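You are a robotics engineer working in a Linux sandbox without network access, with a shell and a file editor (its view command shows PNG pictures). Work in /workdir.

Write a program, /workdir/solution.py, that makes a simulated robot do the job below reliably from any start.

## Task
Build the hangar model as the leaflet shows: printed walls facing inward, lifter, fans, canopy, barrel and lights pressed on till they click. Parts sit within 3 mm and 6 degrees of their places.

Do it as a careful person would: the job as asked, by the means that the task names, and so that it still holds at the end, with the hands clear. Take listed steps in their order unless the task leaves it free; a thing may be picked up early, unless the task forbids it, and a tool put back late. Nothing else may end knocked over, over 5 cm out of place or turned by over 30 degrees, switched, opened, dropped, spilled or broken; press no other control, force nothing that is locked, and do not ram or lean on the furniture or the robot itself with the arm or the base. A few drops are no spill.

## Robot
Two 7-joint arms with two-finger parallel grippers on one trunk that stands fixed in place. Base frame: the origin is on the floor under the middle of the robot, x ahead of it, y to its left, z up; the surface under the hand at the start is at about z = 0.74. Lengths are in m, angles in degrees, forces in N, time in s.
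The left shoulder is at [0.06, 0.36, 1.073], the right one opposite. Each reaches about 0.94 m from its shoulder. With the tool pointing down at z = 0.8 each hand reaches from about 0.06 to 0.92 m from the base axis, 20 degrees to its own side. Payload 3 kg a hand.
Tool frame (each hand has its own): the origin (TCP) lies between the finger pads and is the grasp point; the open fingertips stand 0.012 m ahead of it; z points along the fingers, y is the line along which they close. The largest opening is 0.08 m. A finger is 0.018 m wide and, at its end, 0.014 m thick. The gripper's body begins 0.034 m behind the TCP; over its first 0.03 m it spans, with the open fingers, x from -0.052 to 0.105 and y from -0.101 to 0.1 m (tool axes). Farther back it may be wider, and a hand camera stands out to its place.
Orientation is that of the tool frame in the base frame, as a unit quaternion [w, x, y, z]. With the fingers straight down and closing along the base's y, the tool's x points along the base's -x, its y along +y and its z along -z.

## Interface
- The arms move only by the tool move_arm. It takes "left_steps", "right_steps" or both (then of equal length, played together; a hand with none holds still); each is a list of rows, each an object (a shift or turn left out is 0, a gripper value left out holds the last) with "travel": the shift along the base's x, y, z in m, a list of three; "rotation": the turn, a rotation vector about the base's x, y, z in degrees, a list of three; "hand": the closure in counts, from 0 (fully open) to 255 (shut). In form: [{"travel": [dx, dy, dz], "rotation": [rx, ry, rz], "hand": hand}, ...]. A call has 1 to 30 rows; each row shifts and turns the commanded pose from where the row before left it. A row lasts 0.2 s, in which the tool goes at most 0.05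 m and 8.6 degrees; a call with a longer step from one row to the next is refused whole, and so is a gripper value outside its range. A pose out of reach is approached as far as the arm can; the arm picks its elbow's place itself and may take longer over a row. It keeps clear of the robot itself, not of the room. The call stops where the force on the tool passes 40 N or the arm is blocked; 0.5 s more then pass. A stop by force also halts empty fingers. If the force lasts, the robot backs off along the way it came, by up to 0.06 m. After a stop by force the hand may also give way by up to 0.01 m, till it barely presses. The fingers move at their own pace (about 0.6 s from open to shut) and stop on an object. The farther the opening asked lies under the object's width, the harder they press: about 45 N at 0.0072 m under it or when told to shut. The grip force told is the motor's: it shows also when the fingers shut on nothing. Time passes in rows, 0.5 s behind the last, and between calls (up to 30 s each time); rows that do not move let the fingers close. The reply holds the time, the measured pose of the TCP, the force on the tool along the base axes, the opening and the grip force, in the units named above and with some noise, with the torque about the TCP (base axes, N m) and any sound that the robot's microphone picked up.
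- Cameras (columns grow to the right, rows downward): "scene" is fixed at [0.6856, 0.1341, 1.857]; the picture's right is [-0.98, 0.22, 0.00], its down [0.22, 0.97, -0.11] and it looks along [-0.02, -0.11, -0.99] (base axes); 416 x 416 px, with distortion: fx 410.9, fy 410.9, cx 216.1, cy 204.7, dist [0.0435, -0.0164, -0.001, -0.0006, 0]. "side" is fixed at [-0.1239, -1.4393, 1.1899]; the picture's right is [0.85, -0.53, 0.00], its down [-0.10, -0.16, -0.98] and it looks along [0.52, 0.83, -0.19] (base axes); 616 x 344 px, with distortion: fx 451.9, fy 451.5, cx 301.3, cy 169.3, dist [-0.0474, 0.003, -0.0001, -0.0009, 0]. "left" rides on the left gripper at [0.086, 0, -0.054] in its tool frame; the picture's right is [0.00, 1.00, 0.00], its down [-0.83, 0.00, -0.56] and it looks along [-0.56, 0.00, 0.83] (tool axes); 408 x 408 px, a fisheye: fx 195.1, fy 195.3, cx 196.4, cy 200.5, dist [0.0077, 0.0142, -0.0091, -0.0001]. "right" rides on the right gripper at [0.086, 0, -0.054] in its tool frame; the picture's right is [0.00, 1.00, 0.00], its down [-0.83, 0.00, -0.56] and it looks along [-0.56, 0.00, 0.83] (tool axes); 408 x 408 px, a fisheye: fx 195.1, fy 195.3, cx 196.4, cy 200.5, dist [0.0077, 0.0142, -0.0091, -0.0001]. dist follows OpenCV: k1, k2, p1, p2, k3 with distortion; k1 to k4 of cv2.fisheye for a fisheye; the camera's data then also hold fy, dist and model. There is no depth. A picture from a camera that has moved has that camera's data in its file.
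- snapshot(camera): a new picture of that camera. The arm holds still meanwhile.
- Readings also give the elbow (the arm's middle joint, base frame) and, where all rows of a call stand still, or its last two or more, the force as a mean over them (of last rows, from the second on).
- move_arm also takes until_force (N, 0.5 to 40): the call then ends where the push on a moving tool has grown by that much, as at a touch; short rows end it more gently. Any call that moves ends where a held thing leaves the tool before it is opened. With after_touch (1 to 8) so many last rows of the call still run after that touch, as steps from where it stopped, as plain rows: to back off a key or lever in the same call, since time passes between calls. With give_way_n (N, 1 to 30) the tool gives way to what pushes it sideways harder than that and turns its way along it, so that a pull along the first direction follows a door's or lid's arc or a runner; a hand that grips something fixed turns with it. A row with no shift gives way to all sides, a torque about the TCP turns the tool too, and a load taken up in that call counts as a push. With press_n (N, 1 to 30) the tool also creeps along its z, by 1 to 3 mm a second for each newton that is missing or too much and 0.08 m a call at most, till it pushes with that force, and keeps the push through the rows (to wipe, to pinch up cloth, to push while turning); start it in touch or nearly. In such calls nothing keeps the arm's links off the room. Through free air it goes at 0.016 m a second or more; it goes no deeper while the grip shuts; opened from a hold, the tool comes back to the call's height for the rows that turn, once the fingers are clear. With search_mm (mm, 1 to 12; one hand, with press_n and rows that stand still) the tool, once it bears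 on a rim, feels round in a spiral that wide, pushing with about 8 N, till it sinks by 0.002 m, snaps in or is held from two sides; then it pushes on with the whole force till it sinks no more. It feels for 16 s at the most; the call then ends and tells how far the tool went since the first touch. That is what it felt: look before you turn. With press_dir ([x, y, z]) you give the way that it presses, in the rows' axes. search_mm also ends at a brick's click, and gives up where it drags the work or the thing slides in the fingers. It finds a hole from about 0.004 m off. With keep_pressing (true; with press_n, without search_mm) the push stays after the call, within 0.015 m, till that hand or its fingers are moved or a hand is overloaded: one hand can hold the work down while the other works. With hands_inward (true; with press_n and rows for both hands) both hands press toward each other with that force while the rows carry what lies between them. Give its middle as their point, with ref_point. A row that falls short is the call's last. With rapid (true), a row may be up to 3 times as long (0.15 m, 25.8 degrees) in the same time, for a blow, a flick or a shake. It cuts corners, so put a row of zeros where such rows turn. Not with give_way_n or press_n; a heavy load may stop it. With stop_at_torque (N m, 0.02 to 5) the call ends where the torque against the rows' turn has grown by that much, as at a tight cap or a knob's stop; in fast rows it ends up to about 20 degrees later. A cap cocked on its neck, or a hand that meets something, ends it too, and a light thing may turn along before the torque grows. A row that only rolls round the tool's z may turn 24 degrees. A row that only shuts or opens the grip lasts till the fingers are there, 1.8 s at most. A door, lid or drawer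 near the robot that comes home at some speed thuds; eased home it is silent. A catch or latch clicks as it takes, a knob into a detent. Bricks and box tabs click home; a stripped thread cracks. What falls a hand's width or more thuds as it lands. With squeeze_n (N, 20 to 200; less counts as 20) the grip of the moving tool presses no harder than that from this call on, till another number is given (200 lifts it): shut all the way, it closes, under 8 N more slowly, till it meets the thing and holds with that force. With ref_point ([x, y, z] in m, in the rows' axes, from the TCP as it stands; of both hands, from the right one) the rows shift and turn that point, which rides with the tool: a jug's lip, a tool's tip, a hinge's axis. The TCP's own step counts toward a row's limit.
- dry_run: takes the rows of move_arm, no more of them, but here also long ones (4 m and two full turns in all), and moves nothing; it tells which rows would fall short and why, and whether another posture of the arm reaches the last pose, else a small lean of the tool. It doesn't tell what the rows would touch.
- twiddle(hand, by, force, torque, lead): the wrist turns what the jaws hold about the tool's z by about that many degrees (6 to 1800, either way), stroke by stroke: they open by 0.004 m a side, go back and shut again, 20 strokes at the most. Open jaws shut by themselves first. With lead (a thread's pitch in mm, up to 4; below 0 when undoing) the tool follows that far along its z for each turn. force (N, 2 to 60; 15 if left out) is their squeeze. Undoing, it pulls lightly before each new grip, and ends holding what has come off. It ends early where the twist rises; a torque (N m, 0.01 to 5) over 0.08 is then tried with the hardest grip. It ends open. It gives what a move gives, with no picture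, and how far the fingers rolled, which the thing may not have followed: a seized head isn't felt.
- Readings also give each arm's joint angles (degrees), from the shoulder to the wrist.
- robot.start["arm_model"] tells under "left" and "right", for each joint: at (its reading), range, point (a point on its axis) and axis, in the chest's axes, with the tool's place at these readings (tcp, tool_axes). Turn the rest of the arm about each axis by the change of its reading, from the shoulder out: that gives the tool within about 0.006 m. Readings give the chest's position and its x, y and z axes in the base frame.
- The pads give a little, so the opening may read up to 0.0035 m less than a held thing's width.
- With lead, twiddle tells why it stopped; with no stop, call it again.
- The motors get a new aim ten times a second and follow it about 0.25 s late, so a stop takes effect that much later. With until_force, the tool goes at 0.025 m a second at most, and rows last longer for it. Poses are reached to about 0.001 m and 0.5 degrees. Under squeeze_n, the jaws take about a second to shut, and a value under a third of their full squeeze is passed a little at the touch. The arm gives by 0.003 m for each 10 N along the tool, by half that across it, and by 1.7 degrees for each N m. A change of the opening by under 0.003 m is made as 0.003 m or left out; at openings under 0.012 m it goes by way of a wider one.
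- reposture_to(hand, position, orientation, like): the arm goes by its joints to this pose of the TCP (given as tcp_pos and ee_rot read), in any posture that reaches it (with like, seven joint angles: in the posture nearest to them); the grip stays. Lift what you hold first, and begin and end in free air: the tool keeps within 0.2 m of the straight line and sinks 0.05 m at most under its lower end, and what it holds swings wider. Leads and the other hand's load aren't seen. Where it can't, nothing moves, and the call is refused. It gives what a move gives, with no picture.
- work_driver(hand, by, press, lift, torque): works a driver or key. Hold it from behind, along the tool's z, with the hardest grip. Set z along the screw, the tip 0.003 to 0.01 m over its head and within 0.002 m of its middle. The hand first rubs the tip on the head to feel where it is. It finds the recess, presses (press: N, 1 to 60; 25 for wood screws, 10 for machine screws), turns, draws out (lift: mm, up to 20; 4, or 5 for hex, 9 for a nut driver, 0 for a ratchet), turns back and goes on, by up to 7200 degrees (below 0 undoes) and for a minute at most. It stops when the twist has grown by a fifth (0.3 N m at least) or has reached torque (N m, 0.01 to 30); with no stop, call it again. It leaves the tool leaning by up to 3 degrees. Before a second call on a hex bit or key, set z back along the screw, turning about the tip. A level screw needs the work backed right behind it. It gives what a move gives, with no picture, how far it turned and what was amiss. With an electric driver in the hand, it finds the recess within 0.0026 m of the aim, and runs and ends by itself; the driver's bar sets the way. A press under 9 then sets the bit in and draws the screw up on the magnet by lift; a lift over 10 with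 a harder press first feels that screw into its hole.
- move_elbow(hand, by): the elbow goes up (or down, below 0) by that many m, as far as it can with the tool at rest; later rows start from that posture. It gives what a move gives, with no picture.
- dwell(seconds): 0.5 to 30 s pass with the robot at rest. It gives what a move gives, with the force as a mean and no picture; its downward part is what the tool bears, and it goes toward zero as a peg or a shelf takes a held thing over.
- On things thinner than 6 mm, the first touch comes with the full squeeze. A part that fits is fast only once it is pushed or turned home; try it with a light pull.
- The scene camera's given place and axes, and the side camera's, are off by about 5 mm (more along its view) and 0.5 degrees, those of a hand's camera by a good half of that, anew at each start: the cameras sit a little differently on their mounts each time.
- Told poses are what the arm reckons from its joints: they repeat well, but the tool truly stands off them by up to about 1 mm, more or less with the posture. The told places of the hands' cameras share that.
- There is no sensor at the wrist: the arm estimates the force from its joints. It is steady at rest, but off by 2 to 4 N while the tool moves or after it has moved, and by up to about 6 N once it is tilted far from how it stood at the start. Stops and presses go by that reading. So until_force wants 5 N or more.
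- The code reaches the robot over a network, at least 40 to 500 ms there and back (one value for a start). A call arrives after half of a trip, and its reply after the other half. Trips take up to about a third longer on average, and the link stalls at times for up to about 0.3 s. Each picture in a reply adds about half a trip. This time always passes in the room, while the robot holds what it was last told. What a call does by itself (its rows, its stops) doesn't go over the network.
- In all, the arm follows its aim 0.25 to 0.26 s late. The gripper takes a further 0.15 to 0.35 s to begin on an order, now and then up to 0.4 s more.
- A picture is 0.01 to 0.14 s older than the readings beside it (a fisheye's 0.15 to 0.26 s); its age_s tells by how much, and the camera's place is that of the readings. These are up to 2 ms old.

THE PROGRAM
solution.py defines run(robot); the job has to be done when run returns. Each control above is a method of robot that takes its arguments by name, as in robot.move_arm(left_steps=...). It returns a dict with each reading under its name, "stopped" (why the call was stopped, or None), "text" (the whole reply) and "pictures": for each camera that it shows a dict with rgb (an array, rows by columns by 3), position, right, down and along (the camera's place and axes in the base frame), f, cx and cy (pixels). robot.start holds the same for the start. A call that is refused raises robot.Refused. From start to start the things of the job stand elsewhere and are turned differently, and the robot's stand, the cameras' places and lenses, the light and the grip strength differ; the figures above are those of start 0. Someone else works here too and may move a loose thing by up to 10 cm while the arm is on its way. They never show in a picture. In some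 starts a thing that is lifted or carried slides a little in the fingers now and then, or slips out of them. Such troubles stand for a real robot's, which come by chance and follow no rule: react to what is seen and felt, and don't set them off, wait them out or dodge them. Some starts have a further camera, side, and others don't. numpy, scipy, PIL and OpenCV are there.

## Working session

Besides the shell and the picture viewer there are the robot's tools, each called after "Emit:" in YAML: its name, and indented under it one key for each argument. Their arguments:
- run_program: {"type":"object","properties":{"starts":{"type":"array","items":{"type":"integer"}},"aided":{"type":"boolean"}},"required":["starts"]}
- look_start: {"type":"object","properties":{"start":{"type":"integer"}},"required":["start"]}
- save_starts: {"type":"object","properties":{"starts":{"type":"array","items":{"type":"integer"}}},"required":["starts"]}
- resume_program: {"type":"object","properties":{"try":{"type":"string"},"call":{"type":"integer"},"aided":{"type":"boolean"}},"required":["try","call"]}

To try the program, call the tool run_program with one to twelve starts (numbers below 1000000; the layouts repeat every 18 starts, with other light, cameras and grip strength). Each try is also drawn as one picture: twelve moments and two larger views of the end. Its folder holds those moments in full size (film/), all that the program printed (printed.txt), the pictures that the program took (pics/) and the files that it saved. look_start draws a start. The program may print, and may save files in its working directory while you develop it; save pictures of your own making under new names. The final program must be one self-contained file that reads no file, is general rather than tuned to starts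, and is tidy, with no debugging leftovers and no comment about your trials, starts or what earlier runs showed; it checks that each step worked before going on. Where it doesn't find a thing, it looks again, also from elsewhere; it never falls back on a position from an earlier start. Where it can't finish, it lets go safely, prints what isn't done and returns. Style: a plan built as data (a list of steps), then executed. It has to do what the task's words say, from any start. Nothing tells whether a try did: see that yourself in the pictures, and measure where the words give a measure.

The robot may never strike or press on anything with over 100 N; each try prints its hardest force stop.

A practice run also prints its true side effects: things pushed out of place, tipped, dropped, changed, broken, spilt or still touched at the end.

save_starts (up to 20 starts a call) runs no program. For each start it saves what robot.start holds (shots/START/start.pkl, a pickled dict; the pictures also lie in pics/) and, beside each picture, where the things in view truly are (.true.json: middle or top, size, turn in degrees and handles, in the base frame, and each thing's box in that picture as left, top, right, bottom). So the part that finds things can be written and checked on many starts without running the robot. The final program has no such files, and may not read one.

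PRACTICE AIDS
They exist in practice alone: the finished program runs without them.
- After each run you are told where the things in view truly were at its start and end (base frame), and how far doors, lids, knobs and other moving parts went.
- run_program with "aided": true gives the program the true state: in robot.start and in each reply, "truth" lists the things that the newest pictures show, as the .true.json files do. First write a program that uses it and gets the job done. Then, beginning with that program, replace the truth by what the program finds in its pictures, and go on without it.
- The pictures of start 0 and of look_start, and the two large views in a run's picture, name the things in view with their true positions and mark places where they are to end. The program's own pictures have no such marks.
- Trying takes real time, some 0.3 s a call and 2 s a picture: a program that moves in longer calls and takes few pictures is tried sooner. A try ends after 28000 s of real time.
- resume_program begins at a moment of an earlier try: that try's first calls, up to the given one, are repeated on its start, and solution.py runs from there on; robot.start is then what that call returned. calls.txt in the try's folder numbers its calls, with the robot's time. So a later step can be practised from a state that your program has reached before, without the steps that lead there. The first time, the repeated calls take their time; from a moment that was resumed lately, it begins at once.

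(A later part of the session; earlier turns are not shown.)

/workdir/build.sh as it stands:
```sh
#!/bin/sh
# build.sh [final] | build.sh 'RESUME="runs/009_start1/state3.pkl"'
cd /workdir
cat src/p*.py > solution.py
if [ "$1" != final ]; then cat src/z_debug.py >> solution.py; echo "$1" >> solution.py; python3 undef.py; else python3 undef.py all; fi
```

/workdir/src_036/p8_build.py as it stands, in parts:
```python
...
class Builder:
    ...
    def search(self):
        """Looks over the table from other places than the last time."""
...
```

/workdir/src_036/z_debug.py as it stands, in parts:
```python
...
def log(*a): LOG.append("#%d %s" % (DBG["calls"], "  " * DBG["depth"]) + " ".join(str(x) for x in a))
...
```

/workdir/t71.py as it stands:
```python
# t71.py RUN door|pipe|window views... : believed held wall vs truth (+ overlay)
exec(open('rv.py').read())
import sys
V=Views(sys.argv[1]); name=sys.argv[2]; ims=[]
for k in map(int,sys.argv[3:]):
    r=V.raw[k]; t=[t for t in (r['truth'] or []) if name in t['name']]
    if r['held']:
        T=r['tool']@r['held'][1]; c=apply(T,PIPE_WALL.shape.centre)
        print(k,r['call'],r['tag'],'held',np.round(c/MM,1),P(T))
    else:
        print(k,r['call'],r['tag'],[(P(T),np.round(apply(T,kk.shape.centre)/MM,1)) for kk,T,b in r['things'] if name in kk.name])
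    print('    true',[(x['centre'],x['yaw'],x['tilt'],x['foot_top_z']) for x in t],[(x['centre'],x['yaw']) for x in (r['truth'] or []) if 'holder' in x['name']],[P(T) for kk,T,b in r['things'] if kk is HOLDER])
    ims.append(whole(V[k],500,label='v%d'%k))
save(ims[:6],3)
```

Emit:
run_program:
  starts: [130,131,132,133,134,135,136]
  aided: true

```text
start 130: the program ran to its end; ended at 2799 s after 1017 calls; force stops 1, the hardest at 53 N; side effects: none; picture: runs/040_start130/film.png
truly, at the start (base frame, m): grooved pillar middle [0.737, 0.311, 0.785], turned -24.0 degrees; grooved pillar middle [0.527, 0.303, 0.785], turned 144.0 degrees; grooved pillar middle [0.532, 0.081, 0.785], turned 76.0 degrees; grooved pillar middle [0.465, 0.214, 0.751], turned 116.0 degrees; door wall panel middle [0.646, 0.235, 0.79], turned -90.0 degrees; pipe wall panel middle [0.698, 0.235, 0.79], turned -90.0 degrees; window wall panel middle [0.75, 0.235, 0.79], turned -90.0 degrees; corner rail middle [0.736, -0.315, 0.755], turned -90.0 degrees; warning light middle [0.643, -0.492, 0.748], turned -178.0 degrees; warning light middle [0.583, -0.374, 0.76], turned -91.0 degrees; lifter hull middle [0.535, -0.252, 0.763], turned -132.0 degrees; cockpit canopy middle [0.627, -0.277, 0.757], turned -163.0 degrees; fuel barrel middle [0.703, -0.39, 0.765], turned -90.0 degrees; lift fan middle [0.569, -0.456, 0.75], turned -13.0 degrees; lift fan middle [0.633, -0.211, 0.756], turned 84.0 degrees; slotted wall holder middle [0.698, 0.235, 0.76], turned -90.0 degrees
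truly, at the end (base frame, m): grooved pillar middle [0.723, 0.055, 0.801], turned 0.0 degrees; grooved pillar middle [0.723, -0.04, 0.801], turned -180.0 degrees; grooved pillar middle [0.629, 0.055, 0.801], turned 90.0 degrees; grooved pillar middle [0.723, -0.134, 0.801], turned 2.0 degrees; door wall panel middle [0.723, -0.087, 0.8], turned -90.0 degrees; pipe wall panel middle [0.676, 0.055, 0.8], turned 0.0 degrees; window wall panel middle [0.723, 0.007, 0.8], turned -90.0 degrees; corner rail middle [0.675, -0.039, 0.841], turned -90.0 degrees; warning light middle [0.628, 0.055, 0.857], turned -30.0 degrees; warning light middle [0.723, -0.134, 0.856], turned -72.0 degrees; lifter hull middle [0.639, -0.067, 0.779], turned -90.0 degrees; cockpit canopy middle [0.639, -0.072, 0.793], turned -90.0 degrees; fuel barrel middle [0.683, 0.01, 0.781], turned -4.0 degrees; lift fan middle [0.598, -0.049, 0.778], turned -109.0 degrees; lift fan middle [0.68, -0.049, 0.778], turned -111.0 degrees; slotted wall holder middle [0.698, 0.235, 0.76], turned -90.0 degrees
#360 trouble: the left arm: stopped in row 6 (left hand): the held thing left the tool; the commanded po
#385 trouble: the left arm: stopped in row 13 (left hand): the held thing left the tool; the commanded p
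#465 trouble: the left arm: stopped in row 3 (left hand): the held thing left the tool; the commanded po
#881 trouble: the right arm: stopped in row 5 (right hand): the held thing left the tool; the commanded 
The hangar is built.
calls 1017 views 269 clock 2798.9 real 3314 cpu 644

start 131: the program ran to its end; ended at 2089 s after 881 calls; force stops 1, the hardest at 49 N; side effects: none; picture: runs/040_start131/film.png
truly, at the start (base frame, m): grooved pillar middle [0.546, 0.313, 0.751], turned 25.0 degrees; grooved pillar middle [0.639, 0.001, 0.785], turned 53.0 degrees; grooved pillar middle [0.706, 0.194, 0.785], turned -117.0 degrees; grooved pillar middle [0.616, 0.386, 0.785], turned 98.0 degrees; door wall panel middle [0.746, 0.285, 0.79], turned -90.0 degrees; pipe wall panel middle [0.798, 0.285, 0.79], turned -90.0 degrees; window wall panel middle [0.85, 0.285, 0.79], turned -90.0 degrees; corner rail middle [0.835, -0.265, 0.755], turned -90.0 degrees; warning light middle [0.64, -0.088, 0.76], turned -138.0 degrees; warning light middle [0.653, -0.35, 0.76], turned -90.0 degrees; lifter hull middle [0.626, -0.247, 0.763], turned 17.0 degrees; cockpit canopy middle [0.679, -0.385, 0.757], turned 162.0 degrees; fuel barrel middle [0.803, -0.34, 0.765], turned -90.0 degrees; lift fan middle [0.718, -0.29, 0.756], turned -90.0 degrees; lift fan middle [0.71, -0.211, 0.756], turned -75.0 degrees; hangar base middle [0.763, 0.01, 0.802], turned -90.0 degrees
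truly, at the end (base frame, m): grooved pillar middle [0.781, -0.084, 0.801], turned -180.0 degrees; grooved pillar middle [0.781, 0.106, 0.801], turned 90.0 degrees; grooved pillar middle [0.781, 0.011, 0.801], turned 0.0 degrees; grooved pillar middle [0.686, 0.105, 0.801], turned 89.0 degrees; door wall panel middle [0.781, -0.036, 0.8], turned -90.0 degrees; pipe wall panel middle [0.734, 0.105, 0.8], turned 0.0 degrees; window wall panel middle [0.781, 0.058, 0.8], turned -90.0 degrees; corner rail middle [0.734, 0.011, 0.841], turned -90.0 degrees; warning light middle [0.686, 0.106, 0.856], turned -119.0 degrees; warning light middle [0.782, -0.084, 0.856], turned -68.0 degrees; lifter hull middle [0.698, -0.017, 0.779], turned -90.0 degrees; cockpit canopy middle [0.698, -0.022, 0.793], turned -90.0 degrees; fuel barrel middle [0.741, 0.061, 0.781], turned 9.0 degrees; lift fan middle [0.739, 0.001, 0.777], turned 82.0 degrees; lift fan middle [0.657, 0.001, 0.778], turned -78.0 degrees
#91 trouble: the barrel isn't where it was
The hangar is built.
calls 881 views 231 clock 2088.8 real 2675 cpu 447

start 132: the program ran to its end; ended at 1763 s after 760 calls; force stops 0; side effects: none; picture: runs/040_start132/film.png
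truly, at the start (base frame, m): grooved pillar middle [0.616, 0.352, 0.785], turned 88.0 degrees; grooved pillar middle [0.67, 0.45, 0.785], turned -156.0 degrees; grooved pillar middle [0.661, 0.231, 0.785], turned -84.0 degrees; grooved pillar middle [0.859, 0.288, 0.785], turned 146.0 degrees; door wall panel middle [0.696, 0.335, 0.79], turned -90.0 degrees; pipe wall panel middle [0.748, 0.335, 0.79], turned -90.0 degrees; window wall panel middle [0.8, 0.335, 0.79], turned -90.0 degrees; corner rail middle [0.861, -0.354, 0.751], turned 9.0 degrees; warning light middle [0.658, -0.115, 0.76], turned -19.0 degrees; warning light middle [0.741, -0.211, 0.76], turned -168.0 degrees; lifter hull middle [0.559, -0.028, 0.762], turned -87.0 degrees; cockpit canopy middle [0.59, -0.132, 0.757], turned -157.0 degrees; fuel barrel middle [0.638, -0.337, 0.761], turned 102.0 degrees; lift fan middle [0.841, -0.212, 0.756], turned 167.0 degrees; lift fan middle [0.716, -0.088, 0.756], turned 0.0 degrees; slotted wall holder middle [0.748, 0.335, 0.76], turned -90.0 degrees
truly, at the end (base frame, m): grooved pillar middle [0.678, 0.155, 0.801], turned 90.0 degrees; grooved pillar middle [0.773, 0.155, 0.801], turned 178.0 degrees; grooved pillar middle [0.773, 0.06, 0.801], turned -89.0 degrees; grooved pillar middle [0.773, -0.035, 0.801], turned -180.0 degrees; door wall panel middle [0.773, 0.013, 0.8], turned -90.0 degrees; pipe wall panel middle [0.725, 0.156, 0.8], turned 0.0 degrees; window wall panel middle [0.772, 0.107, 0.8], turned -90.0 degrees; corner rail middle [0.726, 0.06, 0.841], turned -90.0 degrees; warning light middle [0.773, -0.035, 0.856], turned -19.0 degrees; warning light middle [0.678, 0.155, 0.856], turned -132.0 degrees; lifter hull middle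 [0.689, 0.033, 0.779], turned -90.0 degrees; cockpit canopy middle [0.689, 0.028, 0.793], turned -90.0 degrees; fuel barrel middle [0.733, 0.11, 0.781], turned 9.0 degrees; lift fan middle [0.648, 0.05, 0.778], turned 176.0 degrees; lift fan middle [0.73, 0.05, 0.778], turned 114.0 degrees; slotted wall holder middle [0.747, 0.335, 0.76], turned -90.0 degrees
#335 trouble: the left arm: stopped in row 4 (left hand): the held thing left the tool; the commanded po
#449 trouble: the left arm: stopped in row 6 (left hand): the held thing left the tool; the commanded po
The hangar is built.
calls 760 views 199 clock 1762.8 real 2175 cpu 357

start 133: the program ran to its end; ended at 2321 s after 992 calls; force stops 0; side effects: none; picture: runs/040_start133/film.png
truly, at the start (base frame, m): grooved pillar middle [0.523, 0.389, 0.785], turned -32.0 degrees; grooved pillar middle [0.542, 0.075, 0.785], turned 38.0 degrees; grooved pillar middle [0.605, 0.389, 0.785], turned 34.0 degrees; grooved pillar middle [0.532, 0.23, 0.785], turned 14.0 degrees; door wall panel middle [0.646, 0.285, 0.79], turned -90.0 degrees; pipe wall panel middle [0.698, 0.285, 0.79], turned -90.0 degrees; window wall panel middle [0.75, 0.285, 0.79], turned -90.0 degrees; corner rail middle [0.736, -0.265, 0.755], turned -90.0 degrees; warning light middle [0.653, -0.162, 0.76], turned 177.0 degrees; warning light middle [0.611, -0.221, 0.76], turned 158.0 degrees; lifter hull middle [0.52, -0.205, 0.763], turned 159.0 degrees; cockpit canopy middle [0.703, -0.26, 0.757], turned -90.0 degrees; fuel barrel middle [0.571, -0.476, 0.751], turned -96.0 degrees; lift fan middle [0.61, -0.166, 0.756], turned 155.0 degrees; lift fan middle [0.825, -0.269, 0.746], turned 115.0 degrees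; slotted wall holder middle [0.698, 0.285, 0.76], turned -90.0 degrees
truly, at the end (base frame, m): grooved pillar middle [0.723, -0.085, 0.801], turned -90.0 degrees; grooved pillar middle [0.629, 0.105, 0.801], turned -2.0 degrees; grooved pillar middle [0.723, 0.105, 0.801], turned 0.0 degrees; grooved pillar middle [0.723, 0.01, 0.801], turned 0.0 degrees; door wall panel middle [0.723, -0.037, 0.8], turned -90.0 degrees; pipe wall panel middle [0.676, 0.104, 0.8], turned 0.0 degrees; window wall panel middle [0.723, 0.058, 0.8], turned -90.0 degrees; corner rail middle [0.676, 0.011, 0.841], turned -90.0 degrees; warning light middle [0.628, 0.105, 0.856], turned -154.0 degrees; warning light middle [0.723, -0.085, 0.856], turned 180.0 degrees; lifter hull middle [0.639, -0.017, 0.779], turned -90.0 degrees; cockpit canopy middle [0.639, -0.022, 0.793], turned -90.0 degrees; fuel barrel middle [0.683, 0.06, 0.781], turned -128.0 degrees; lift fan middle [0.68, 0.0, 0.778], turned -48.0 degrees; lift fan middle [0.598, 0.0, 0.778], turned 115.0 degrees; slotted wall holder middle [0.699, 0.285, 0.76], turned -90.0 degrees
#320 trouble: the left arm: stopped in row 5 (left hand): the held thing left the tool; the commanded po
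#835 trouble: the window wall doesn't go home
The hangar is built.
calls 992 views 267 clock 2321.3 real 3317 cpu 620

start 134: the program ran to its end; ended at 3357 s after 1181 calls; force stops 0; side effects: none; picture: runs/040_start134/film.png
truly, at the start (base frame, m): grooved pillar middle [0.825, 0.3, 0.775], turned -3.0 degrees; grooved pillar middle [0.518, 0.287, 0.785], turned 163.0 degrees; grooved pillar middle [0.742, 0.363, 0.785], turned -8.0 degrees; grooved pillar middle [0.461, 0.342, 0.751], turned 160.0 degrees; door wall panel middle [0.646, 0.285, 0.79], turned -90.0 degrees; pipe wall panel middle [0.698, 0.285, 0.79], turned -90.0 degrees; window wall panel middle [0.75, 0.285, 0.79], turned -90.0 degrees; corner rail middle [0.736, -0.265, 0.755], turned -90.0 degrees; warning light middle [0.561, -0.341, 0.76], turned 21.0 degrees; warning light middle [0.629, -0.387, 0.76], turned -135.0 degrees; lifter hull middle [0.519, -0.22, 0.763], turned 98.0 degrees; cockpit canopy middle [0.506, -0.026, 0.754], turned 131.0 degrees; fuel barrel middle [0.645, -0.237, 0.761], turned 35.0 degrees; lift fan middle [0.824, -0.34, 0.746], turned 97.0 degrees; lift fan middle [0.592, -0.14, 0.756], turned -6.0 degrees; hangar base middle [0.663, 0.01, 0.802], turned -90.0 degrees
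truly, at the end (base frame, m): grooved pillar middle [0.723, 0.01, 0.801], turned 0.0 degrees; grooved pillar middle [0.628, 0.105, 0.801], turned -180.0 degrees; grooved pillar middle [0.723, 0.105, 0.801], turned -90.0 degrees; grooved pillar middle [0.723, -0.084, 0.801], turned 0.0 degrees; door wall panel middle [0.723, -0.037, 0.8], turned -90.0 degrees; pipe wall panel middle [0.675, 0.105, 0.8], turned 0.0 degrees; window wall panel middle [0.723, 0.057, 0.8], turned -90.0 degrees; corner rail middle [0.676, 0.01, 0.841], turned -90.0 degrees; warning light middle [0.628, 0.105, 0.856], turned 42.0 degrees; warning light middle [0.724, -0.085, 0.856], turned -112.0 degrees; lifter hull middle [0.64, -0.017, 0.779], turned -90.0 degrees; cockpit canopy middle [0.64, -0.022, 0.793], turned -90.0 degrees; fuel barrel middle [0.683, 0.06, 0.781], turned -85.0 degrees; lift fan middle [0.598, 0.0, 0.778], turned 127.0 degrees; lift fan middle [0.68, 0.0, 0.778], turned 118.0 degrees; slotted wall holder middle [0.698, 0.285, 0.76], turned -90.0 degrees
#317 trouble: the canopy doesn't go home
#659 trouble: the left arm: stopped in row 5 (left hand): the held thing left the tool; the commanded po
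#777 trouble: the right arm: stopped in row 6 (right hand): the held thing left the tool; the commanded 
#1083 trouble: the right arm: stopped in row 10 (right hand): the held thing left the tool; the commanded
The hangar is built.
calls 1181 views 319 clock 3357.1 real 4176 cpu 821

start 135: the program ran to its end; ended at 2972 s after 956 calls; force stops 0; side effects: none; picture: runs/040_start135/film.png
truly, at the start (base frame, m): grooved pillar middle [0.603, 0.256, 0.785], turned -88.0 degrees; grooved pillar middle [0.686, 0.409, 0.785], turned -93.0 degrees; grooved pillar middle [0.579, 0.123, 0.785], turned -161.0 degrees; grooved pillar middle [0.593, 0.212, 0.785], turned -24.0 degrees; door wall panel middle [0.696, 0.335, 0.79], turned -90.0 degrees; pipe wall panel middle [0.748, 0.335, 0.79], turned -90.0 degrees; window wall panel middle [0.8, 0.335, 0.79], turned -90.0 degrees; corner rail middle [0.867, -0.352, 0.751], turned 40.0 degrees; warning light middle [0.601, -0.334, 0.76], turned -60.0 degrees; warning light middle [0.648, -0.321, 0.76], turned 17.0 degrees; lifter hull middle [0.634, -0.219, 0.763], turned 151.0 degrees; cockpit canopy middle [0.83, -0.202, 0.757], turned -131.0 degrees; fuel barrel middle [0.712, -0.452, 0.751], turned -93.0 degrees; lift fan middle [0.586, -0.026, 0.756], turned -41.0 degrees; lift fan middle [0.615, -0.093, 0.756], turned -2.0 degrees; slotted wall holder middle [0.748, 0.335, 0.76], turned -90.0 degrees
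truly, at the end (base frame, m): grooved pillar middle [0.774, 0.155, 0.801], turned 1.0 degrees; grooved pillar middle [0.773, -0.035, 0.801], turned -180.0 degrees; grooved pillar middle [0.678, 0.154, 0.801], turned -179.0 degrees; grooved pillar middle [0.773, 0.06, 0.801], turned 0.0 degrees; door wall panel middle [0.773, 0.013, 0.8], turned -90.0 degrees; pipe wall panel middle [0.727, 0.154, 0.8], turned 0.0 degrees; window wall panel middle [0.847, 0.021, 0.752], turned 103.0 degrees; corner rail middle [0.867, -0.352, 0.751], turned 40.0 degrees; warning light middle [0.601, -0.334, 0.76], turned -60.0 degrees; warning light middle [0.648, -0.321, 0.76], turned 17.0 degrees; lifter hull middle [0.689, 0.033, 0.779], turned -90.0 degrees; cockpit canopy middle [0.689, 0.028, 0.793], turned -90.0 degrees; fuel barrel middle [0.733, 0.11, 0.781], turned -169.0 degrees; lift fan middle [0.73, 0.05, 0.777], turned 178.0 degrees; lift fan middle [0.648, 0.05, 0.778], turned -18.0 degrees; slotted wall holder middle [0.748, 0.335, 0.76], turned -90.0 degrees
#260 trouble: the canopy isn't where it was
#328 trouble: the left arm: stopped in row 9 (left hand): the held thing left the tool; the commanded po
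#558 trouble: there is no way to take the window wall
Not done: the window wall isn't fitted; the rail isn't fitted; the light isn't fitted; the light isn't fitted; there is no way to take the window wall
calls 956 views 316 clock 2971.3 real 3730 cpu 1237

start 136: the program ran to its end; ended at 1892 s after 819 calls; force stops 1, the hardest at 58 N; side effects: none; picture: runs/040_start136/film.png
truly, at the start (base frame, m): grooved pillar middle [0.588, 0.287, 0.785], turned -63.0 degrees; grooved pillar middle [0.544, -0.007, 0.785], turned -31.0 degrees; grooved pillar middle [0.53, 0.191, 0.785], turned -84.0 degrees; grooved pillar middle [0.54, -0.056, 0.785], turned -85.0 degrees; door wall panel middle [0.646, 0.185, 0.79], turned -90.0 degrees; pipe wall panel middle [0.698, 0.185, 0.79], turned -90.0 degrees; window wall panel middle [0.75, 0.185, 0.79], turned -90.0 degrees; corner rail middle [0.736, -0.365, 0.755], turned -90.0 degrees; warning light middle [0.735, -0.501, 0.748], turned -7.0 degrees; warning light middle [0.611, -0.395, 0.76], turned 171.0 degrees; lifter hull middle [0.573, -0.292, 0.763], turned -100.0 degrees; cockpit canopy middle [0.625, -0.507, 0.753], turned -90.0 degrees; fuel barrel middle [0.862, -0.44, 0.751], turned -54.0 degrees; lift fan middle [0.548, -0.196, 0.756], turned 44.0 degrees; lift fan middle [0.618, -0.45, 0.756], turned -90.0 degrees; hangar base middle [0.663, -0.09, 0.802], turned -90.0 degrees
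truly, at the end (base frame, m): grooved pillar middle [0.724, 0.005, 0.801], turned -91.0 degrees; grooved pillar middle [0.629, 0.005, 0.801], turned -91.0 degrees; grooved pillar middle [0.724, -0.185, 0.801], turned 178.0 degrees; grooved pillar middle [0.724, -0.09, 0.801], turned -90.0 degrees; door wall panel middle [0.724, -0.137, 0.8], turned -90.0 degrees; pipe wall panel middle [0.675, 0.005, 0.8], turned 0.0 degrees; window wall panel middle [0.723, -0.043, 0.8], turned -90.0 degrees; corner rail middle [0.676, -0.09, 0.841], turned -90.0 degrees; warning light middle [0.629, 0.005, 0.857], turned -53.0 degrees; warning light middle [0.724, -0.185, 0.856], turned -178.0 degrees; lifter hull middle [0.64, -0.117, 0.779], turned -90.0 degrees; cockpit canopy middle [0.64, -0.122, 0.793], turned -90.0 degrees; fuel barrel middle [0.684, -0.04, 0.781], turned 12.0 degrees; lift fan middle [0.599, -0.1, 0.778], turned 25.0 degrees; lift fan middle [0.681, -0.1, 0.777], turned 95.0 degrees
#776 trouble: the light isn't where it was
The hangar is built.
calls 819 views 215 clock 1891.6 real 2116 cpu 263
```

```bash
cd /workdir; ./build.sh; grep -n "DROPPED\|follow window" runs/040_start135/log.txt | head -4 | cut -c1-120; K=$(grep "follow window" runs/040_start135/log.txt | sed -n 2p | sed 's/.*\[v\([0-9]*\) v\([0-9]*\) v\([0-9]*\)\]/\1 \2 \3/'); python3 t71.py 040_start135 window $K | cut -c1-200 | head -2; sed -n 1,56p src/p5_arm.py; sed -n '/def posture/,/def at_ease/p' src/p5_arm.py
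```

```text
987:#520   follow window wall(799.5 335.0 756.1 y-89.9 t0.0) [v147 v148 v149]
1041:#533 DROPPED
1056:#544   follow window wall(778.6 147.8 765.5 y-89.9 t0.2) [v153 v154 v155]
1335:#551   follow window wall(880.4 28.3 751.5 y103.2 t90.0) [v156 v157 v158]
153 540 look_from [('(778.6 147.8 765.5 y-89.9 t0.2)', array([778.8, 147.8, 799.5]))]
    true [([0.847, 0.021, 0.752], 103.0, 90, [0.75, 0.753])] [] ['(747.5 334.9 750.1 y90.1 t0.0)']


# ---------------------------------------------------------------- the arms

DOWN = turn(Y, 180)
ROW_TRAVEL, ROW_SINK, ROW_TURN, MAX_ROWS = 0.035, 0.015, 8.0, 30
FULL_OPENING = 0.08
TOOL_LENGTH, WRIST_OFFSET, WRIST_REACH, LINK_RADIUS, HANDS_APART = 0.207, 0.088, 0.71, 0.11, 0.23
TOUCH_FORCE, MOST_LEAN = 8, 56


class Trouble(Exception):
    """Something went otherwise than planned; the step is tried again from what is seen."""


def tool_pose(position, yaw=0.0, pitch=0.0):
    """Fingers down; the camera looks toward the yaw, and the pitch swings the fingers that way."""
    return pose(position) @ turn(Z, yaw) @ turn(Y, -pitch) @ DOWN


def fingertips_at(point, yaw=0.0, pitch=0.0):
    """The tool's pose with the lowest part of its fingertips at the point."""
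    return tool_pose(point, yaw, pitch) @ pose(-Z * FINGERTIP - X * np.sign(pitch) * 9 * MM)


class Chain:
    """An arm's joints, to foresee the postures that a path leads through. No joint may go left of the fence."""

    def __init__(self, model, chest):
        self.first, self.limits, self.fence = np.array(model["at"]), np.transpose(model["range"]), np.inf
        self.axes, self.points = model["axis"] @ chest[:3, :3].T, apply(chest, model["point"])
        self.tool = chest @ pose(model["tcp"], np.transpose(model["tool_axes"]))

    def placed(self, angles):
        """The tool's pose, and each joint's axis and place."""
        T, axes, points = np.eye(4), [], []
        for axis, point, angle in zip(self.axes, self.points, np.radians(angles - self.first)):
            axes.append(T[:3, :3] @ axis)
            points.append(T[:3, :3] @ point + T[:3, 3])
            T = swung(T, axes[-1] * angle, points[-1])
        return T @ self.tool, np.array(axes), np.array(points)

    def follow(self, angles, poses, margin=1):
        """The angles after a path on which the joints move least. None if one nears a limit or the elbow swings out."""
        for goal in poses + 3 * poses[-1:]:
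            tool, axes, points = self.placed(angles)
            slack = np.minimum(angles - self.limits[0], self.limits[1] - angles).min()
            if slack < 3 * margin or points[:, 1].max() > self.fence - 0.005 * margin or abs(axes[3, 2]) > 0.65:
                return None
            rates = np.hstack([np.cross(axes, tool[:3, 3] - points), axes])
            miss = np.r_[(goal - tool)[:3, 3], rotation_vector(goal[:3, :3] @ tool[:3, :3].T)]
            angles = angles + np.degrees(rates @ np.linalg.solve(rates.T @ rates + 1e-6 * np.eye(6), miss))
        return angles if np.abs(miss).max() < MM else None


class Arm:
    def posture(self, tools):
        """The wrist's distance from the shoulder, the tool's lean, and its yaw with the arm's own heading."""
        x, z, wrist = tools[..., :3, 0], tools[..., :3, 2], self.wrist(tools)
        ahead = heading(wrist.T)
        yaw = heading(((z - Z) * -x[..., 2:] / (1 - z[..., 2:] + 1e-9) - x).T)
        middle = ahead - 45 * self.side
        lean = np.degrees(np.arccos(np.clip(-z[..., 2], -1, 1)))
        return np.linalg.norm(wrist, axis=-1), lean, middle + wrapped(yaw - middle), ahead

    def strain(self, tools):
        """A cost for standing at each tool pose; infinite out of reach and near the other arm's home."""
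        stretch, lean, yaw, ahead = self.posture(tools)
        twist = np.abs(yaw - ahead + 45 * self.side)
        cost = 0.5 + np.abs(stretch - 0.5) + np.maximum(np.abs(stretch - 0.51) - 0.15, 0) / 0.04
        cost += lean / 40 + np.abs(yaw - ahead) / 400
        ends = tools[:, :2, 3], tools[:, :2, 3] - TOOL_LENGTH * tools[:, :2, 2]
        apart = np.linalg.norm(ends - self.home[:2, 3] * (1, -1), axis=-1).min(0) > HANDS_APART
        within = (stretch < WRIST_REACH) & (stretch > 0.24) & (twist < 152 - lean / 2) & (lean < MOST_LEAN)
        return np.where(within & apart, cost, np.inf)

    def between(self, A, B, travel=ROW_TRAVEL, swing=ROW_TURN):
        """Poses from A to B that turn the way the wrist can go."""
        a, b = (np.r_[T[:3, 3], swing_onto(-Z, T[:3, 2]), self.posture(T)[2]] for T in (A, B))
        angle = np.degrees(np.linalg.norm(b[3:6] - a[3:6])) + abs(b[6] - a[6])
        n = int(np.ceil(max(np.linalg.norm(b[:3] - a[:3]) / travel, angle / swing, 1)))
        return [pose(c[:3], cv2.Rodrigues(c[3:6])[0]) @ turn(Z, c[6]) @ DOWN for c in np.linspace(a, b, n + 1)[1:]]

    def at_ease(self, tool):
```

View /workdir/v/a.png

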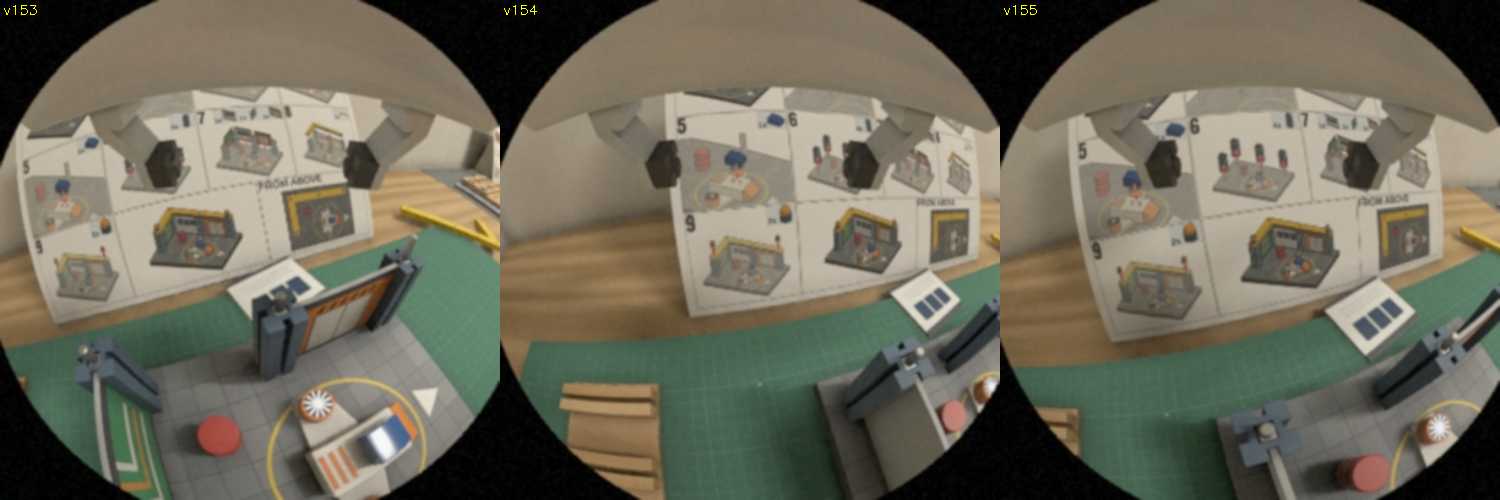

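```bash
cd /workdir && for r in 040_start130 040_start131 040_start136 036_start125; do echo == $r; grep -n -B3 -A1 "passed\|over 40\|force on\|exceed" runs/$r/log.txt | grep " \. " | cut -c1-260 | grep -v "until_force" | tail -2; done; sed -n '/def at_ease/,$p' src/p5_arm.py
```

```text
== 040_start130
4688-#950       . r move 6 [0. 0. 0.] press_n=14 press_dir=[0, 0, -1] give_way_n=2 -> [ 723.4 -134.5  867.5] F [-1.8, -2.6, 13.3] op16.1   
4787-#1009       . r move 6 [0. 0. 0.] press_n=14 press_dir=[0, 0, -1] give_way_n=2 -> [628.   55.3 866.8] F [0.1, -4.0, 12.6] op15.6   
== 040_start131
2715-#835       . r move 6 [0. 0. 0.] press_n=14 press_dir=[0, 0, -1] give_way_n=2 -> [781.3 -84.  866.8] F [-1.9, 0.7, 14.4] op16.0   
2775-#871       . r move 6 [0. 0. 0.] press_n=14 press_dir=[0, 0, -1] give_way_n=2 -> [685.7 105.7 868.3] F [-0.3, 0.2, 13.5] op16.0   
== 040_start136
1479-#734   . r move 21 [-108.54   52.88    3.45] -> [ 607.3 -450.6  789. ] F [0.8, -0.7, -0.4] op15.7   
1604-#811       . r move 6 [0. 0. 0.] press_n=14 press_dir=[0, 0, -1] give_way_n=2 -> [628.7   5.3 866.7] F [-1.6, 0.1, 13.6] op15.0   
== 036_start125
1266-#631       . r move 6 [0. 0. 0.] press_n=14 press_dir=[0, 0, -1] give_way_n=2 -> [722.8 -84.6 867.2] F [-1.8, 0.2, 11.3] op15.8   
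1324-#665       . r move 6 [0. 0. 0.] press_n=14 press_dir=[0, 0, -1] give_way_n=2 -> [627.4 104.4 867.2] F [-0.3, -2.0, 13.3] op15.6   
    def at_ease(self, tool):
        """Whether the arm gets from its home down to this pose with room to spare."""
        wrist = self.wrist(tool)
        if tool[2, 2] < -0.99 and wrist[0] > 0.4:
            return (self.shoulder + wrist)[1] < self.chain.fence - 0.015
        above = raised(tool, TABLE_Z + 0.13)
        poses = self.between(self.home, above, 0.08, 20) + [above] + self.between(above, tool, 0.08)
        return self.chain.follow(self.home_angles, poses, 3) is not None

    def path(self, waypoints, travel=ROW_TRAVEL):
        poses = [self.aim]
        for T in waypoints:
            steepness = max(unit((poses[-1] - T)[:3, 3])[2], 0.01)
            poses += self.between(poses[-1], T, min(travel, ROW_SINK / steepness)) + [T]
        return poses[1:] + poses[-1:]

    def can_follow(self, waypoints):
        return self.chain.follow(self.reading("joint angles"), self.path(waypoints)) is not None

    def rows(self, poses):
        return {f"{self.hand}_steps": [{"travel": (B[:3, 3] - A[:3, 3]).tolist(),
                                        "rotation": np.degrees(rotation_vector(B[:3, :3] @ A[:3, :3].T)).tolist()}
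                                       for A, B in zip([self.aim] + poses, poses)]}

    def can_reach(self, *waypoints):
        poses = [self.aim]
        for T in waypoints:
            poses += self.between(poses[-1], T, 0.3, 45)
        try:
            return "fall short" not in self.robot.dry_run(**self.rows(poses[1:]))["text"]
        except self.robot.Refused:
            return False

    def command(self, control="move_arm", **arguments):
        try:
            self.reply = getattr(self.robot, control)(**arguments)
        except self.robot.Refused as refusal:
            raise Trouble(f"the {self.hand} arm refuses: {refusal}") from refusal
        self.clicks += any(word in str(self.reply.get("heard")) for word in ("snap", "click"))
        return self.reply["stopped"]

    def send(self, poses, **options):
        """Plays the poses. Tells why the arm stopped on the way, if it did."""
        for k in range(0, len(poses), MAX_ROWS):
            part, start = poses[k:k + MAX_ROWS], self.aim
            stopped, self.aim = self.command(**self.rows(part), **options), part[-1]
            distance, angle = gap(self.aim, self.tool)
            if stopped and "row's line" in stopped:
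                way = unit(part[-1][:3, 3] - start[:3, 3])
                self.aim = shifted(start, way * (way @ (self.tool - start)[:3, 3]))
            elif stopped or distance > 0.015 or angle > 5:
                stopped, self.aim = stopped or "it fell short", self.tool
            if gap(self.aim, self.tool)[0] > 4 * MM:
                self.aim = pose(self.tool[:3, 3], self.aim[:3, :3])
            if stopped:
                return stopped
        return None

    def move(self, *waypoints, travel=ROW_TRAVEL, **options):
        stopped = self.send(self.path(waypoints, travel), **options)
        if stopped:
            raise Trouble(f"the {self.hand} arm: {stopped}")

    def straighten(self):
        """At home, undoes the drift that the posture and the aim have gathered."""
        stopped = self.command("reposture_to", hand=self.hand, position=self.home[:3, 3].tolist(),
                               orientation=[0, 0, 1, 0], like=self.home_angles.tolist())
        self.aim = self.tool if stopped else self.home

    def ease(self, *waypoints):
        """A slow move close to things, which ends at a touch."""
        self.move(*waypoints, travel=3 * MM, until_force=TOUCH_FORCE + 3)

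    def feel(self, shift, force=TOUCH_FORCE, travel=1.5 * MM):
        """Goes straight on till the tool meets that force. Tells whether it did."""
        stopped = self.send(self.between(self.aim, shifted(self.aim, shift), travel), until_force=force)
        if stopped and "force" not in stopped:
            raise Trouble(f"the {self.hand} arm: {stopped}")
        return bool(stopped)

    def settle(self, goal, point=(0, 0, 0), within=0.3 * MM):
        """Comes down onto the goal again and again, making up for what the point (tool axes) missed the last time."""
        for gain in (1, 0.9, 0.6, 0.6, 0.5, 0.5, 0.5):
            roll = np.degrees(twist_between(self.tool, goal)[5])
            miss = apply(goal, point) - apply(self.tool @ turn(Z, roll), point)
            if np.linalg.norm(miss[:2]) < within and abs(roll) < within / MM and miss[2] > -MM:
                return
            aim = shifted(self.aim @ turn(Z, gain * roll), gain * miss)
            self.ease(shifted(aim, Z * 7 * MM), aim)
            within *= 1.08

    def press(self, force, rocks=0, axis=Y):
        """Pushes down, giving way sideways; rocks so often about the axis unless there is a click; eases off."""
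        def push(newtons, angles=6 * (0,)):
            poses = [swung(self.aim, axis * np.radians(angle), self.aim[:3, 3]) for angle in angles]
            self.send(poses, press_n=newtons, press_dir=[0, 0, -1], give_way_n=2)

        push(force)
        for _ in range(rocks):
            if not self.clicks:
                push(force, (1, 2, 3, 3, 2, 1, 0, -1, -2, -3, -3, -2, -1, 0))
        push(3)
        self.aim = self.tool

    def grip(self, opening):
        counts = int(np.clip(255 * (1 - opening / FULL_OPENING), 0, 255))
        if self.command(**{f"{self.hand}_steps": [{"hand": counts}, {}, {}, {}]}):
            self.aim = self.tool

    def look(self):
        picture = self.robot.snapshot(camera=self.hand)["pictures"][self.hand]
        return View(picture, self.tool, self.mount, self.opening, self.grey)
```

```bash
cd /workdir && python3 - <<'EOF'
import glob,re
for d in sorted(glob.glob('runs/0[34]*_start*')):
    if int(d[5:8])<31: continue
    try: L=open(d+'/log.txt').read().split('\n')
    except: continue
    step=''
    for i,l in enumerate(L):
        m=re.search(r'STEP \d+ (\w+)',l)
        if m: step=m[1]
        if ' . ' in l and 'stopped' in l and 'left the tool' not in l:
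            m=re.search(r'(\d+(?:\.\d+)?) N',l[l.index('stopped'):])
            if m and float(m[1])>=39 or 'blocked' in l: print(d[5:],step,re.sub(r'\s+',' ',l)[:260])
EOF
```

```text
031_start88 canopy #316 . r move 6 [0. 0. 0.] press_n=28 press_dir=[0, 0, -1] give_way_n=2 -> [638.8 -21.9 804.8] F [1.3, 0.8, 3.0] op24.8 snap stopped in row 6 (right hand): the force on the tool passed its limit at 40 N (the readings are from after the
032_start92 lifter #193 . l move 6 [0. 0. 0.] press_n=28 press_dir=[0, 0, -1] give_way_n=2 -> [639. -77.8 786.4] F [2.4, 0.6, 1.3] op31.1 snap stopped in row 6 (left hand): the force on the tool passed its limit at 40 N (the readings are from after the 
032_start92 pillar #344 . r move 27 [ 0. 0. -98.47] until_force=8 -> [627.5 55.4 831.5] F [0.1, -0.6, 0.5] op21.7 stopped in row 27 (right hand): the force on the tool passed its limit at 40 N (the readings are from after th
032_start93 canopy #290 . r move 6 [0. 0. 0.] press_n=28 press_dir=[0, 0, -1] give_way_n=2 -> [689.2 -72.1 805.5] F [-0.7, 1.3, 1.0] op19.1 snap stopped in row 6 (right hand): the force on the tool passed its limit at 47 N (the readings are from after the
032_start97 canopy #314 . r move 14 [0. 0. 0.] press_n=30 press_dir=[0, 0, -1] give_way_n=2 -> [640.3 -19.1 812.9] F [-1.2, -1.0, 0.7] op0.0 snap stopped in row 1 (right hand): the force on the tool passed its limit at 53 N (the readings are from after the
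033_start101 lifter #145 . l move 6 [0. 0. 0.] press_n=28 press_dir=[0, 0, -1] give_way_n=2 -> [639.3 -76.9 786. ] F [-1.0, 0.0, 1.2] op31.2 snap stopped in row 6 (left hand): the force on the tool passed its limit at 43 N (the readings are from after the 
033_start104 canopy #348 . r move 14 [0. 0. 0.] press_n=30 press_dir=[0, 0, -1] give_way_n=2 -> [ 637.9 -118.8 811.5] F [1.1, 0.8, 1.9] op9.9 snap stopped in row 4 (right hand): the force on the tool passed its limit at 42 N (the readings are from after the
034_start111 canopy #291 . r move 6 [0. 0. 0.] press_n=28 press_dir=[0, 0, -1] give_way_n=2 -> [689. -71.4 805.2] F [-0.3, 0.8, 1.9] op19.1 snap stopped in row 5 (right hand): the force on the tool passed its limit at 40 N (the readings are from after the
034_start114 canopy #291 . l move 6 [0. 0. 0.] press_n=30 press_dir=[0, 0, -1] give_way_n=2 -> [689.2 30.8 812.4] F [0.5, -0.6, 1.5] op0.0 snap stopped in row 4 (left hand): the force on the tool passed its limit at 40 N (the readings are from after the 
035_start115 canopy #344 . r move 14 [0. 0. 0.] press_n=30 press_dir=[0, 0, -1] give_way_n=2 -> [638.9 -19.8 811.9] F [-3.7, -0.5, 2.7] op0.0 snap stopped in row 3 (right hand): the force on the tool passed its limit at 50 N (the readings are from after the
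035_start117 barrel #212 . l move 6 [0. 0. 0.] press_n=21 press_dir=[0, 0, -1] give_way_n=2 -> [732.9 110.4 796. ] F [2.3, -0.2, 2.2] op20.8 snap stopped in row 4 (left hand): the force on the tool passed its limit at 40 N (the readings are from after the 
035_start118 canopy #331 . r move 14 [0. 0. 0.] press_n=30 press_dir=[0, 0, -1] give_way_n=2 -> [ 639.3 -118.9 812.5] F [-1.0, -5.6, 8.5] op7.7 snap stopped in row 3 (right hand): the force on the tool passed its limit at 46 N (the readings are from after the
036_start125 lifter #169 . r move 6 [0. 0. 0.] press_n=28 press_dir=[0, 0, -1] give_way_n=2 -> [639. -25.7 786.7] F [-0.2, -0.6, 1.4] op31.3 snap stopped in row 4 (right hand): the force on the tool passed its limit at 40 N (the readings are from after the
040_start130 canopy #247 . r move 14 [0. 0. 0.] press_n=30 press_dir=[0, 0, -1] give_way_n=2 -> [639.7 -69.1 812.2] F [2.2, -3.8, 2.3] op9.7 snap stopped in row 11 (right hand): the force on the tool passed its limit at 53 N (the readings are from after th
040_start131 canopy #285 . r move 14 [0. 0. 0.] press_n=30 press_dir=[0, 0, -1] give_way_n=2 -> [739.4 -20.5 812.4] F [0.6, -0.3, 3.3] op0.0 snap stopped in row 8 (right hand): the force on the tool passed its limit at 49 N (the readings are from after the
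040_start136 canopy #300 . r move 14 [0. 0. 0.] press_n=30 press_dir=[0, 0, -1] give_way_n=2 -> [ 640.2 -118.2 812.8] F [0.5, -0.2, 0.9] op1.3 snap stopped in row 10 (right hand): the force on the tool passed its limit at 58 N (the readings are from after th
```

```bash
cd /workdir; grep -H "Not done" runs/0[34]*/printed.txt | cut -c6-22,35-400 | sed 's/the [a-z ]* isn.t fitted; //g' | cut -c1-130; ./build.sh final; wc solution.py; cat src/p1_geom.py
```

```text
030_start61/printone: the door wall didn't get to its place; the pipe wall didn't get to its place
030_start63/printone: no window wall is to be seen
030_start64/printone: there is no way to take the door wall; the pipe wall didn't get to its place
030_start71/printone: the pipe wall didn't get to its place; the window wall didn't get to its place
031_start73/printone: no door wall is to be seen
032_start93/printone: no door wall is to be seen
032_start97/printone: the holder isn't where it was
033_start101/prindone: the pipe wall doesn't go home; the left arm: stopped in row 14 (left hand): the held thing left the tool; t
033_start102/prindone: no door wall is to be seen
033_start104/prindone: there is no way to take the pipe wall
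033_start107/prindone: no door wall is to be seen
034_start108/prindone: the base 
035_start119/prindone: there is no way to take the rail
035_start120/prindone: no rail is to be seen
035_start121/prindone: there is no way to take the rail
040_start135/prindone: there is no way to take the window wall
unused globals ['finger_shape', 'run']
unused methods ['carry', 'draw_nearer', 'square_pillars']
long lines []
  2410  14608 118478 solution.py
"""Builds the hangar model of the leaflet with two arms and their hand cameras."""
import contextlib
import copy
import itertools
from collections import Counter
from dataclasses import dataclass, field, replace
from functools import cache, cached_property

import cv2
import numpy as np
from scipy.optimize import least_squares
from scipy.spatial.transform import Rotation

MM = 0.001
X, Y, Z = np.eye(3)
HANDS = ("left", "right")
SIDE = {"left": 1, "right": -1}


# ---------------------------------------------------------------- poses (4 x 4)

def pose(position=(0, 0, 0), axes=np.eye(3)):
    T = np.eye(4)
    T[:3, :3], T[:3, 3] = axes, position
    return T


def turn(axis, degrees):
    return pose(axes=cv2.Rodrigues(np.radians(degrees) * np.asarray(axis, float))[0])


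def inverse(T):
    return pose(-T[:3, :3].T @ T[:3, 3], T[:3, :3].T)


def apply(T, points):
    """Points moved by a pose, or by each of a stack of poses."""
    return np.asarray(points) @ T[..., :3, :3].swapaxes(-1, -2) + (T[:3, 3] if T.ndim == 2 else T[:, None, :3, 3])


def shifted(T, by):
    return pose(T[:3, 3] + by, T[:3, :3])


def raised(T, height):
    return shifted(T, Z * max(0, height - T[2, 3]))


def swung(T, vector, point):
    """T turned about a point by a rotation vector (radians, base axes)."""
    return pose(point, cv2.Rodrigues(np.asarray(vector, float))[0]) @ shifted(T, -point)


def swing_onto(a, b):
    """The rotation vector of the shortest turn that takes direction a to direction b."""
    axis = np.cross(a, b)
    return unit(axis if axis.any() else X) * np.arctan2(np.linalg.norm(axis), a @ b)


def nudged(T, twist):
    """T moved by a small shift and turn in its own axes."""
    return T @ pose(twist[:3], cv2.Rodrigues(np.asarray(twist[3:], float))[0])


def rotation_vector(axes):
    return cv2.Rodrigues(axes)[0][:, 0] if np.trace(axes) < 3 - 1e-8 else (axes - axes.T)[[2, 0, 1], [1, 2, 0]] / 2


def twist_between(A, B):
    D = inverse(A) @ B
    return np.r_[D[:3, 3], rotation_vector(D[:3, :3])]


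def gap(A, B):
    """Distance (m) and angle (degrees) between two poses."""
    twist = twist_between(A, B)
    return np.linalg.norm(twist[:3]), np.degrees(np.linalg.norm(twist[3:]))


def unit(v):
    return v / (np.linalg.norm(v, axis=-1, keepdims=True) + 1e-12)


def heading(v):
    return np.degrees(np.arctan2(v[1], v[0]))


def wrapped(degrees):
    return (degrees + 180) % 360 - 180


# ---------------------------------------------------------------- shapes

class Solid:
    """A convex body between two matching loops of corners, given in mm."""

    def __init__(self, lower, upper, paint=None, top_paint=None):
        n = len(lower)
        self.corners = np.vstack([lower, upper]) * MM
        self.faces = [list(range(n)), list(range(n, 2 * n))]
        self.faces += [[i, (i + 1) % n, (i + 1) % n + n, i + n] for i in range(n)]
        self.paints = [paint, top_paint or paint] + [paint] * n
        self.centre = self.corners.mean(0)
        self.radius = np.linalg.norm(self.corners - self.centre, axis=1).max()
        normals = []
        for face in self.faces:
            loop = self.corners[face]
            normal = unit(np.cross(loop - loop[0], np.roll(loop, -1, 0) - loop[0]).sum(0) / MM ** 2)
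            normals.append(normal * np.sign(normal @ (loop.mean(0) - self.centre)))
        self.normals = np.array(normals)
        self.offsets = (self.corners @ self.normals.T).max(0)
        self.edges = [edge for i in range(n) for edge in (
            (i, (i + 1) % n, 0, i + 2), (i + n, (i + 1) % n + n, 1, i + 2), (i, i + n, i + 2, (i - 1) % n + 2))]
        self.outlines = [np.vstack([np.linspace(a, b, 1 + int(np.linalg.norm(b - a) / 0.02), endpoint=False)
                                    for a, b in zip(self.corners[face], self.corners[np.roll(face, -1)])])
                         for face in self.faces]

    def distance(self, points):
        """How far the points lie outside (below 0: inside); a little short near the edges."""
        return (points @ self.normals.T - self.offsets).max(-1)

    def hides(self, eye, points, grown=0.0):
        """Which of the points the body covers, seen from the eye."""
        height = self.normals @ eye - self.offsets - grown
        rate = (points - eye) @ self.normals.T
        rate[np.abs(rate) < 1e-12] = 1e-12
        cut = -height / rate
        return np.where(rate < 0, cut, 0).max(1) < np.where(rate > 0, cut, 1).min(1)


def prism(outline, low, high, *paints):
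    return Solid([(x, y, low) for x, y in outline], [(x, y, high) for x, y in outline], *paints)


def slab(profile, half_width, *paints):
    return Solid([(x, -half_width, z) for x, z in profile], [(x, half_width, z) for x, z in profile], *paints)


def rectangle(xs, ys):
    return [(xs[0], ys[0]), (xs[1], ys[0]), (xs[1], ys[1]), (xs[0], ys[1])]


def box(xs, ys, zs, *paints):
    return prism(rectangle(xs, ys), *zs, *paints)


def circle(radius, z, at=(0, 0), n=24):
    a = (np.arange(n) + 0.5) * 2 * np.pi / n
    radius *= np.pi / n / np.sin(np.pi / n)
    return np.c_[at[0] + radius * np.cos(a), at[1] + radius * np.sin(a), np.full(n, z)]


def cylinder(radius, zs, *paints, at=(0, 0), top_radius=None, n=24):
    return Solid(circle(radius, zs[0], at, n), circle(top_radius or radius, zs[1], at, n), *paints)


def along(a, b, spacing):
    n = max(1, round(np.linalg.norm(b - a) / spacing))
    return a + np.outer((np.arange(n) + 0.5) / n, b - a)


@dataclass
class Mark:
    """A line on a face (mm): a thin stroke, or the border of a patch that lies to the line's left."""
    path: object
    tint: tuple
    normal: tuple = (0, 0, 1)
    paint: str = None
    stroke: bool = False
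    closed: bool = True

    def encloses(self, points, normals):
        path = np.array(self.path, float)
        u = unit(path[1] - path[0])
        axes = np.array([u, np.cross(self.normal, u), self.normal])
        outline = np.float32((path - path[0]) @ axes[:2].T)
        return np.array([abs(z) < 0.1 and n @ self.normal > 0 and cv2.pointPolygonTest(outline, (x, y), False) > 0
                         for (x, y, z), n in zip((points / MM - path[0]) @ axes.T, normals)])


class Shape:
    """Convex solids with marks, sampled along their edges and over their skin."""

    def __init__(self, solids, marks=(), spacing=1.0, grain=2.5):
        self.solids = solids
        self.corners = np.vstack([solid.corners for solid in solids])
        self.centre = (self.corners.min(0) + self.corners.max(0)) / 2
        self.radius = np.linalg.norm(self.corners - self.centre, axis=1).max()
        self.sample_edges(marks, spacing * MM)
        self.sample_skin(grain * MM)
        for mark in marks:
            if mark.paint:
                self.paint[mark.encloses(self.skin, self.patch)] = mark.paint

    def distance(self, points, but=None):
        return np.min([s.distance(points) for s in self.solids if s is not but] + [np.ones(points.shape[:-1])], 0)

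    def hides(self, eye, points, grown=0.0):
        return np.any([solid.hides(eye, points, grown) for solid in self.solids], 0)

    def sample_edges(self, marks, spacing):
        rows = []
        for solid in self.solids:
            for i, j, f, g in solid.edges:
                a, b, n, m = solid.corners[i], solid.corners[j], solid.normals[f], solid.normals[g]
                points = along(a, b, spacing)
                step = (b - a) / len(points)
                for own, other in ((n, m), (m, n)):
                    beyond = points + 0.2 * MM * unit(other - own * (own @ other)) - 0.05 * MM * own
                    points = points[self.distance(beyond, solid) > 0]
                rows += [np.r_[p, step, n, m, 0, 0, 0, n @ m < 0.6, 0] for p in points]
        for mark in (mark for mark in marks if mark.tint):
            path = np.array(mark.path, float) * MM
            for a, b in list(zip(path, np.roll(path, -1, 0)))[:None if mark.closed else -1]:
                points = along(a, b, spacing)
                rows += [np.r_[p, (b - a) / len(points), mark.normal, mark.normal, unit(np.array(mark.tint)),
                               1, mark.stroke] for p in points]
        rows = np.array(rows)
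        self.edge, self.step, self.face_a, self.face_b, self.tint = (rows[:, k:k + 3] for k in range(0, 15, 3))
        self.sharp, self.stroke = rows[:, 15] > 0, rows[:, 16] > 0

    def sample_skin(self, grain):
        rows, paints = [], []
        for solid in self.solids:
            for face, normal, paint in zip(solid.faces, solid.normals, solid.paints):
                loop = solid.corners[face]
                u = unit(loop[1] - loop[0])
                axes = np.array([u, np.cross(normal, u)])
                flat = (loop - loop[0]) @ axes.T
                lines = [along(flat[:, [k]].min(0), flat[:, [k]].max(0), grain)[:, 0] for k in (0, 1)]
                points = loop[0] + np.array(list(itertools.product(*lines))) @ axes
                points = points[solid.distance(points) < 1e-6]
                area = cv2.contourArea(np.float32(flat / MM)) * MM ** 2 / max(1, len(points))
                points = points[self.distance(points + 0.1 * MM * normal, solid) > 0]
                rows += [np.r_[p, normal * area] for p in points]
                paints += [paint] * len(points)
        self.skin, self.patch = np.array(rows)[:, :3], np.array(rows)[:, 3:]
        self.paint = np.array(paints, object)
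```

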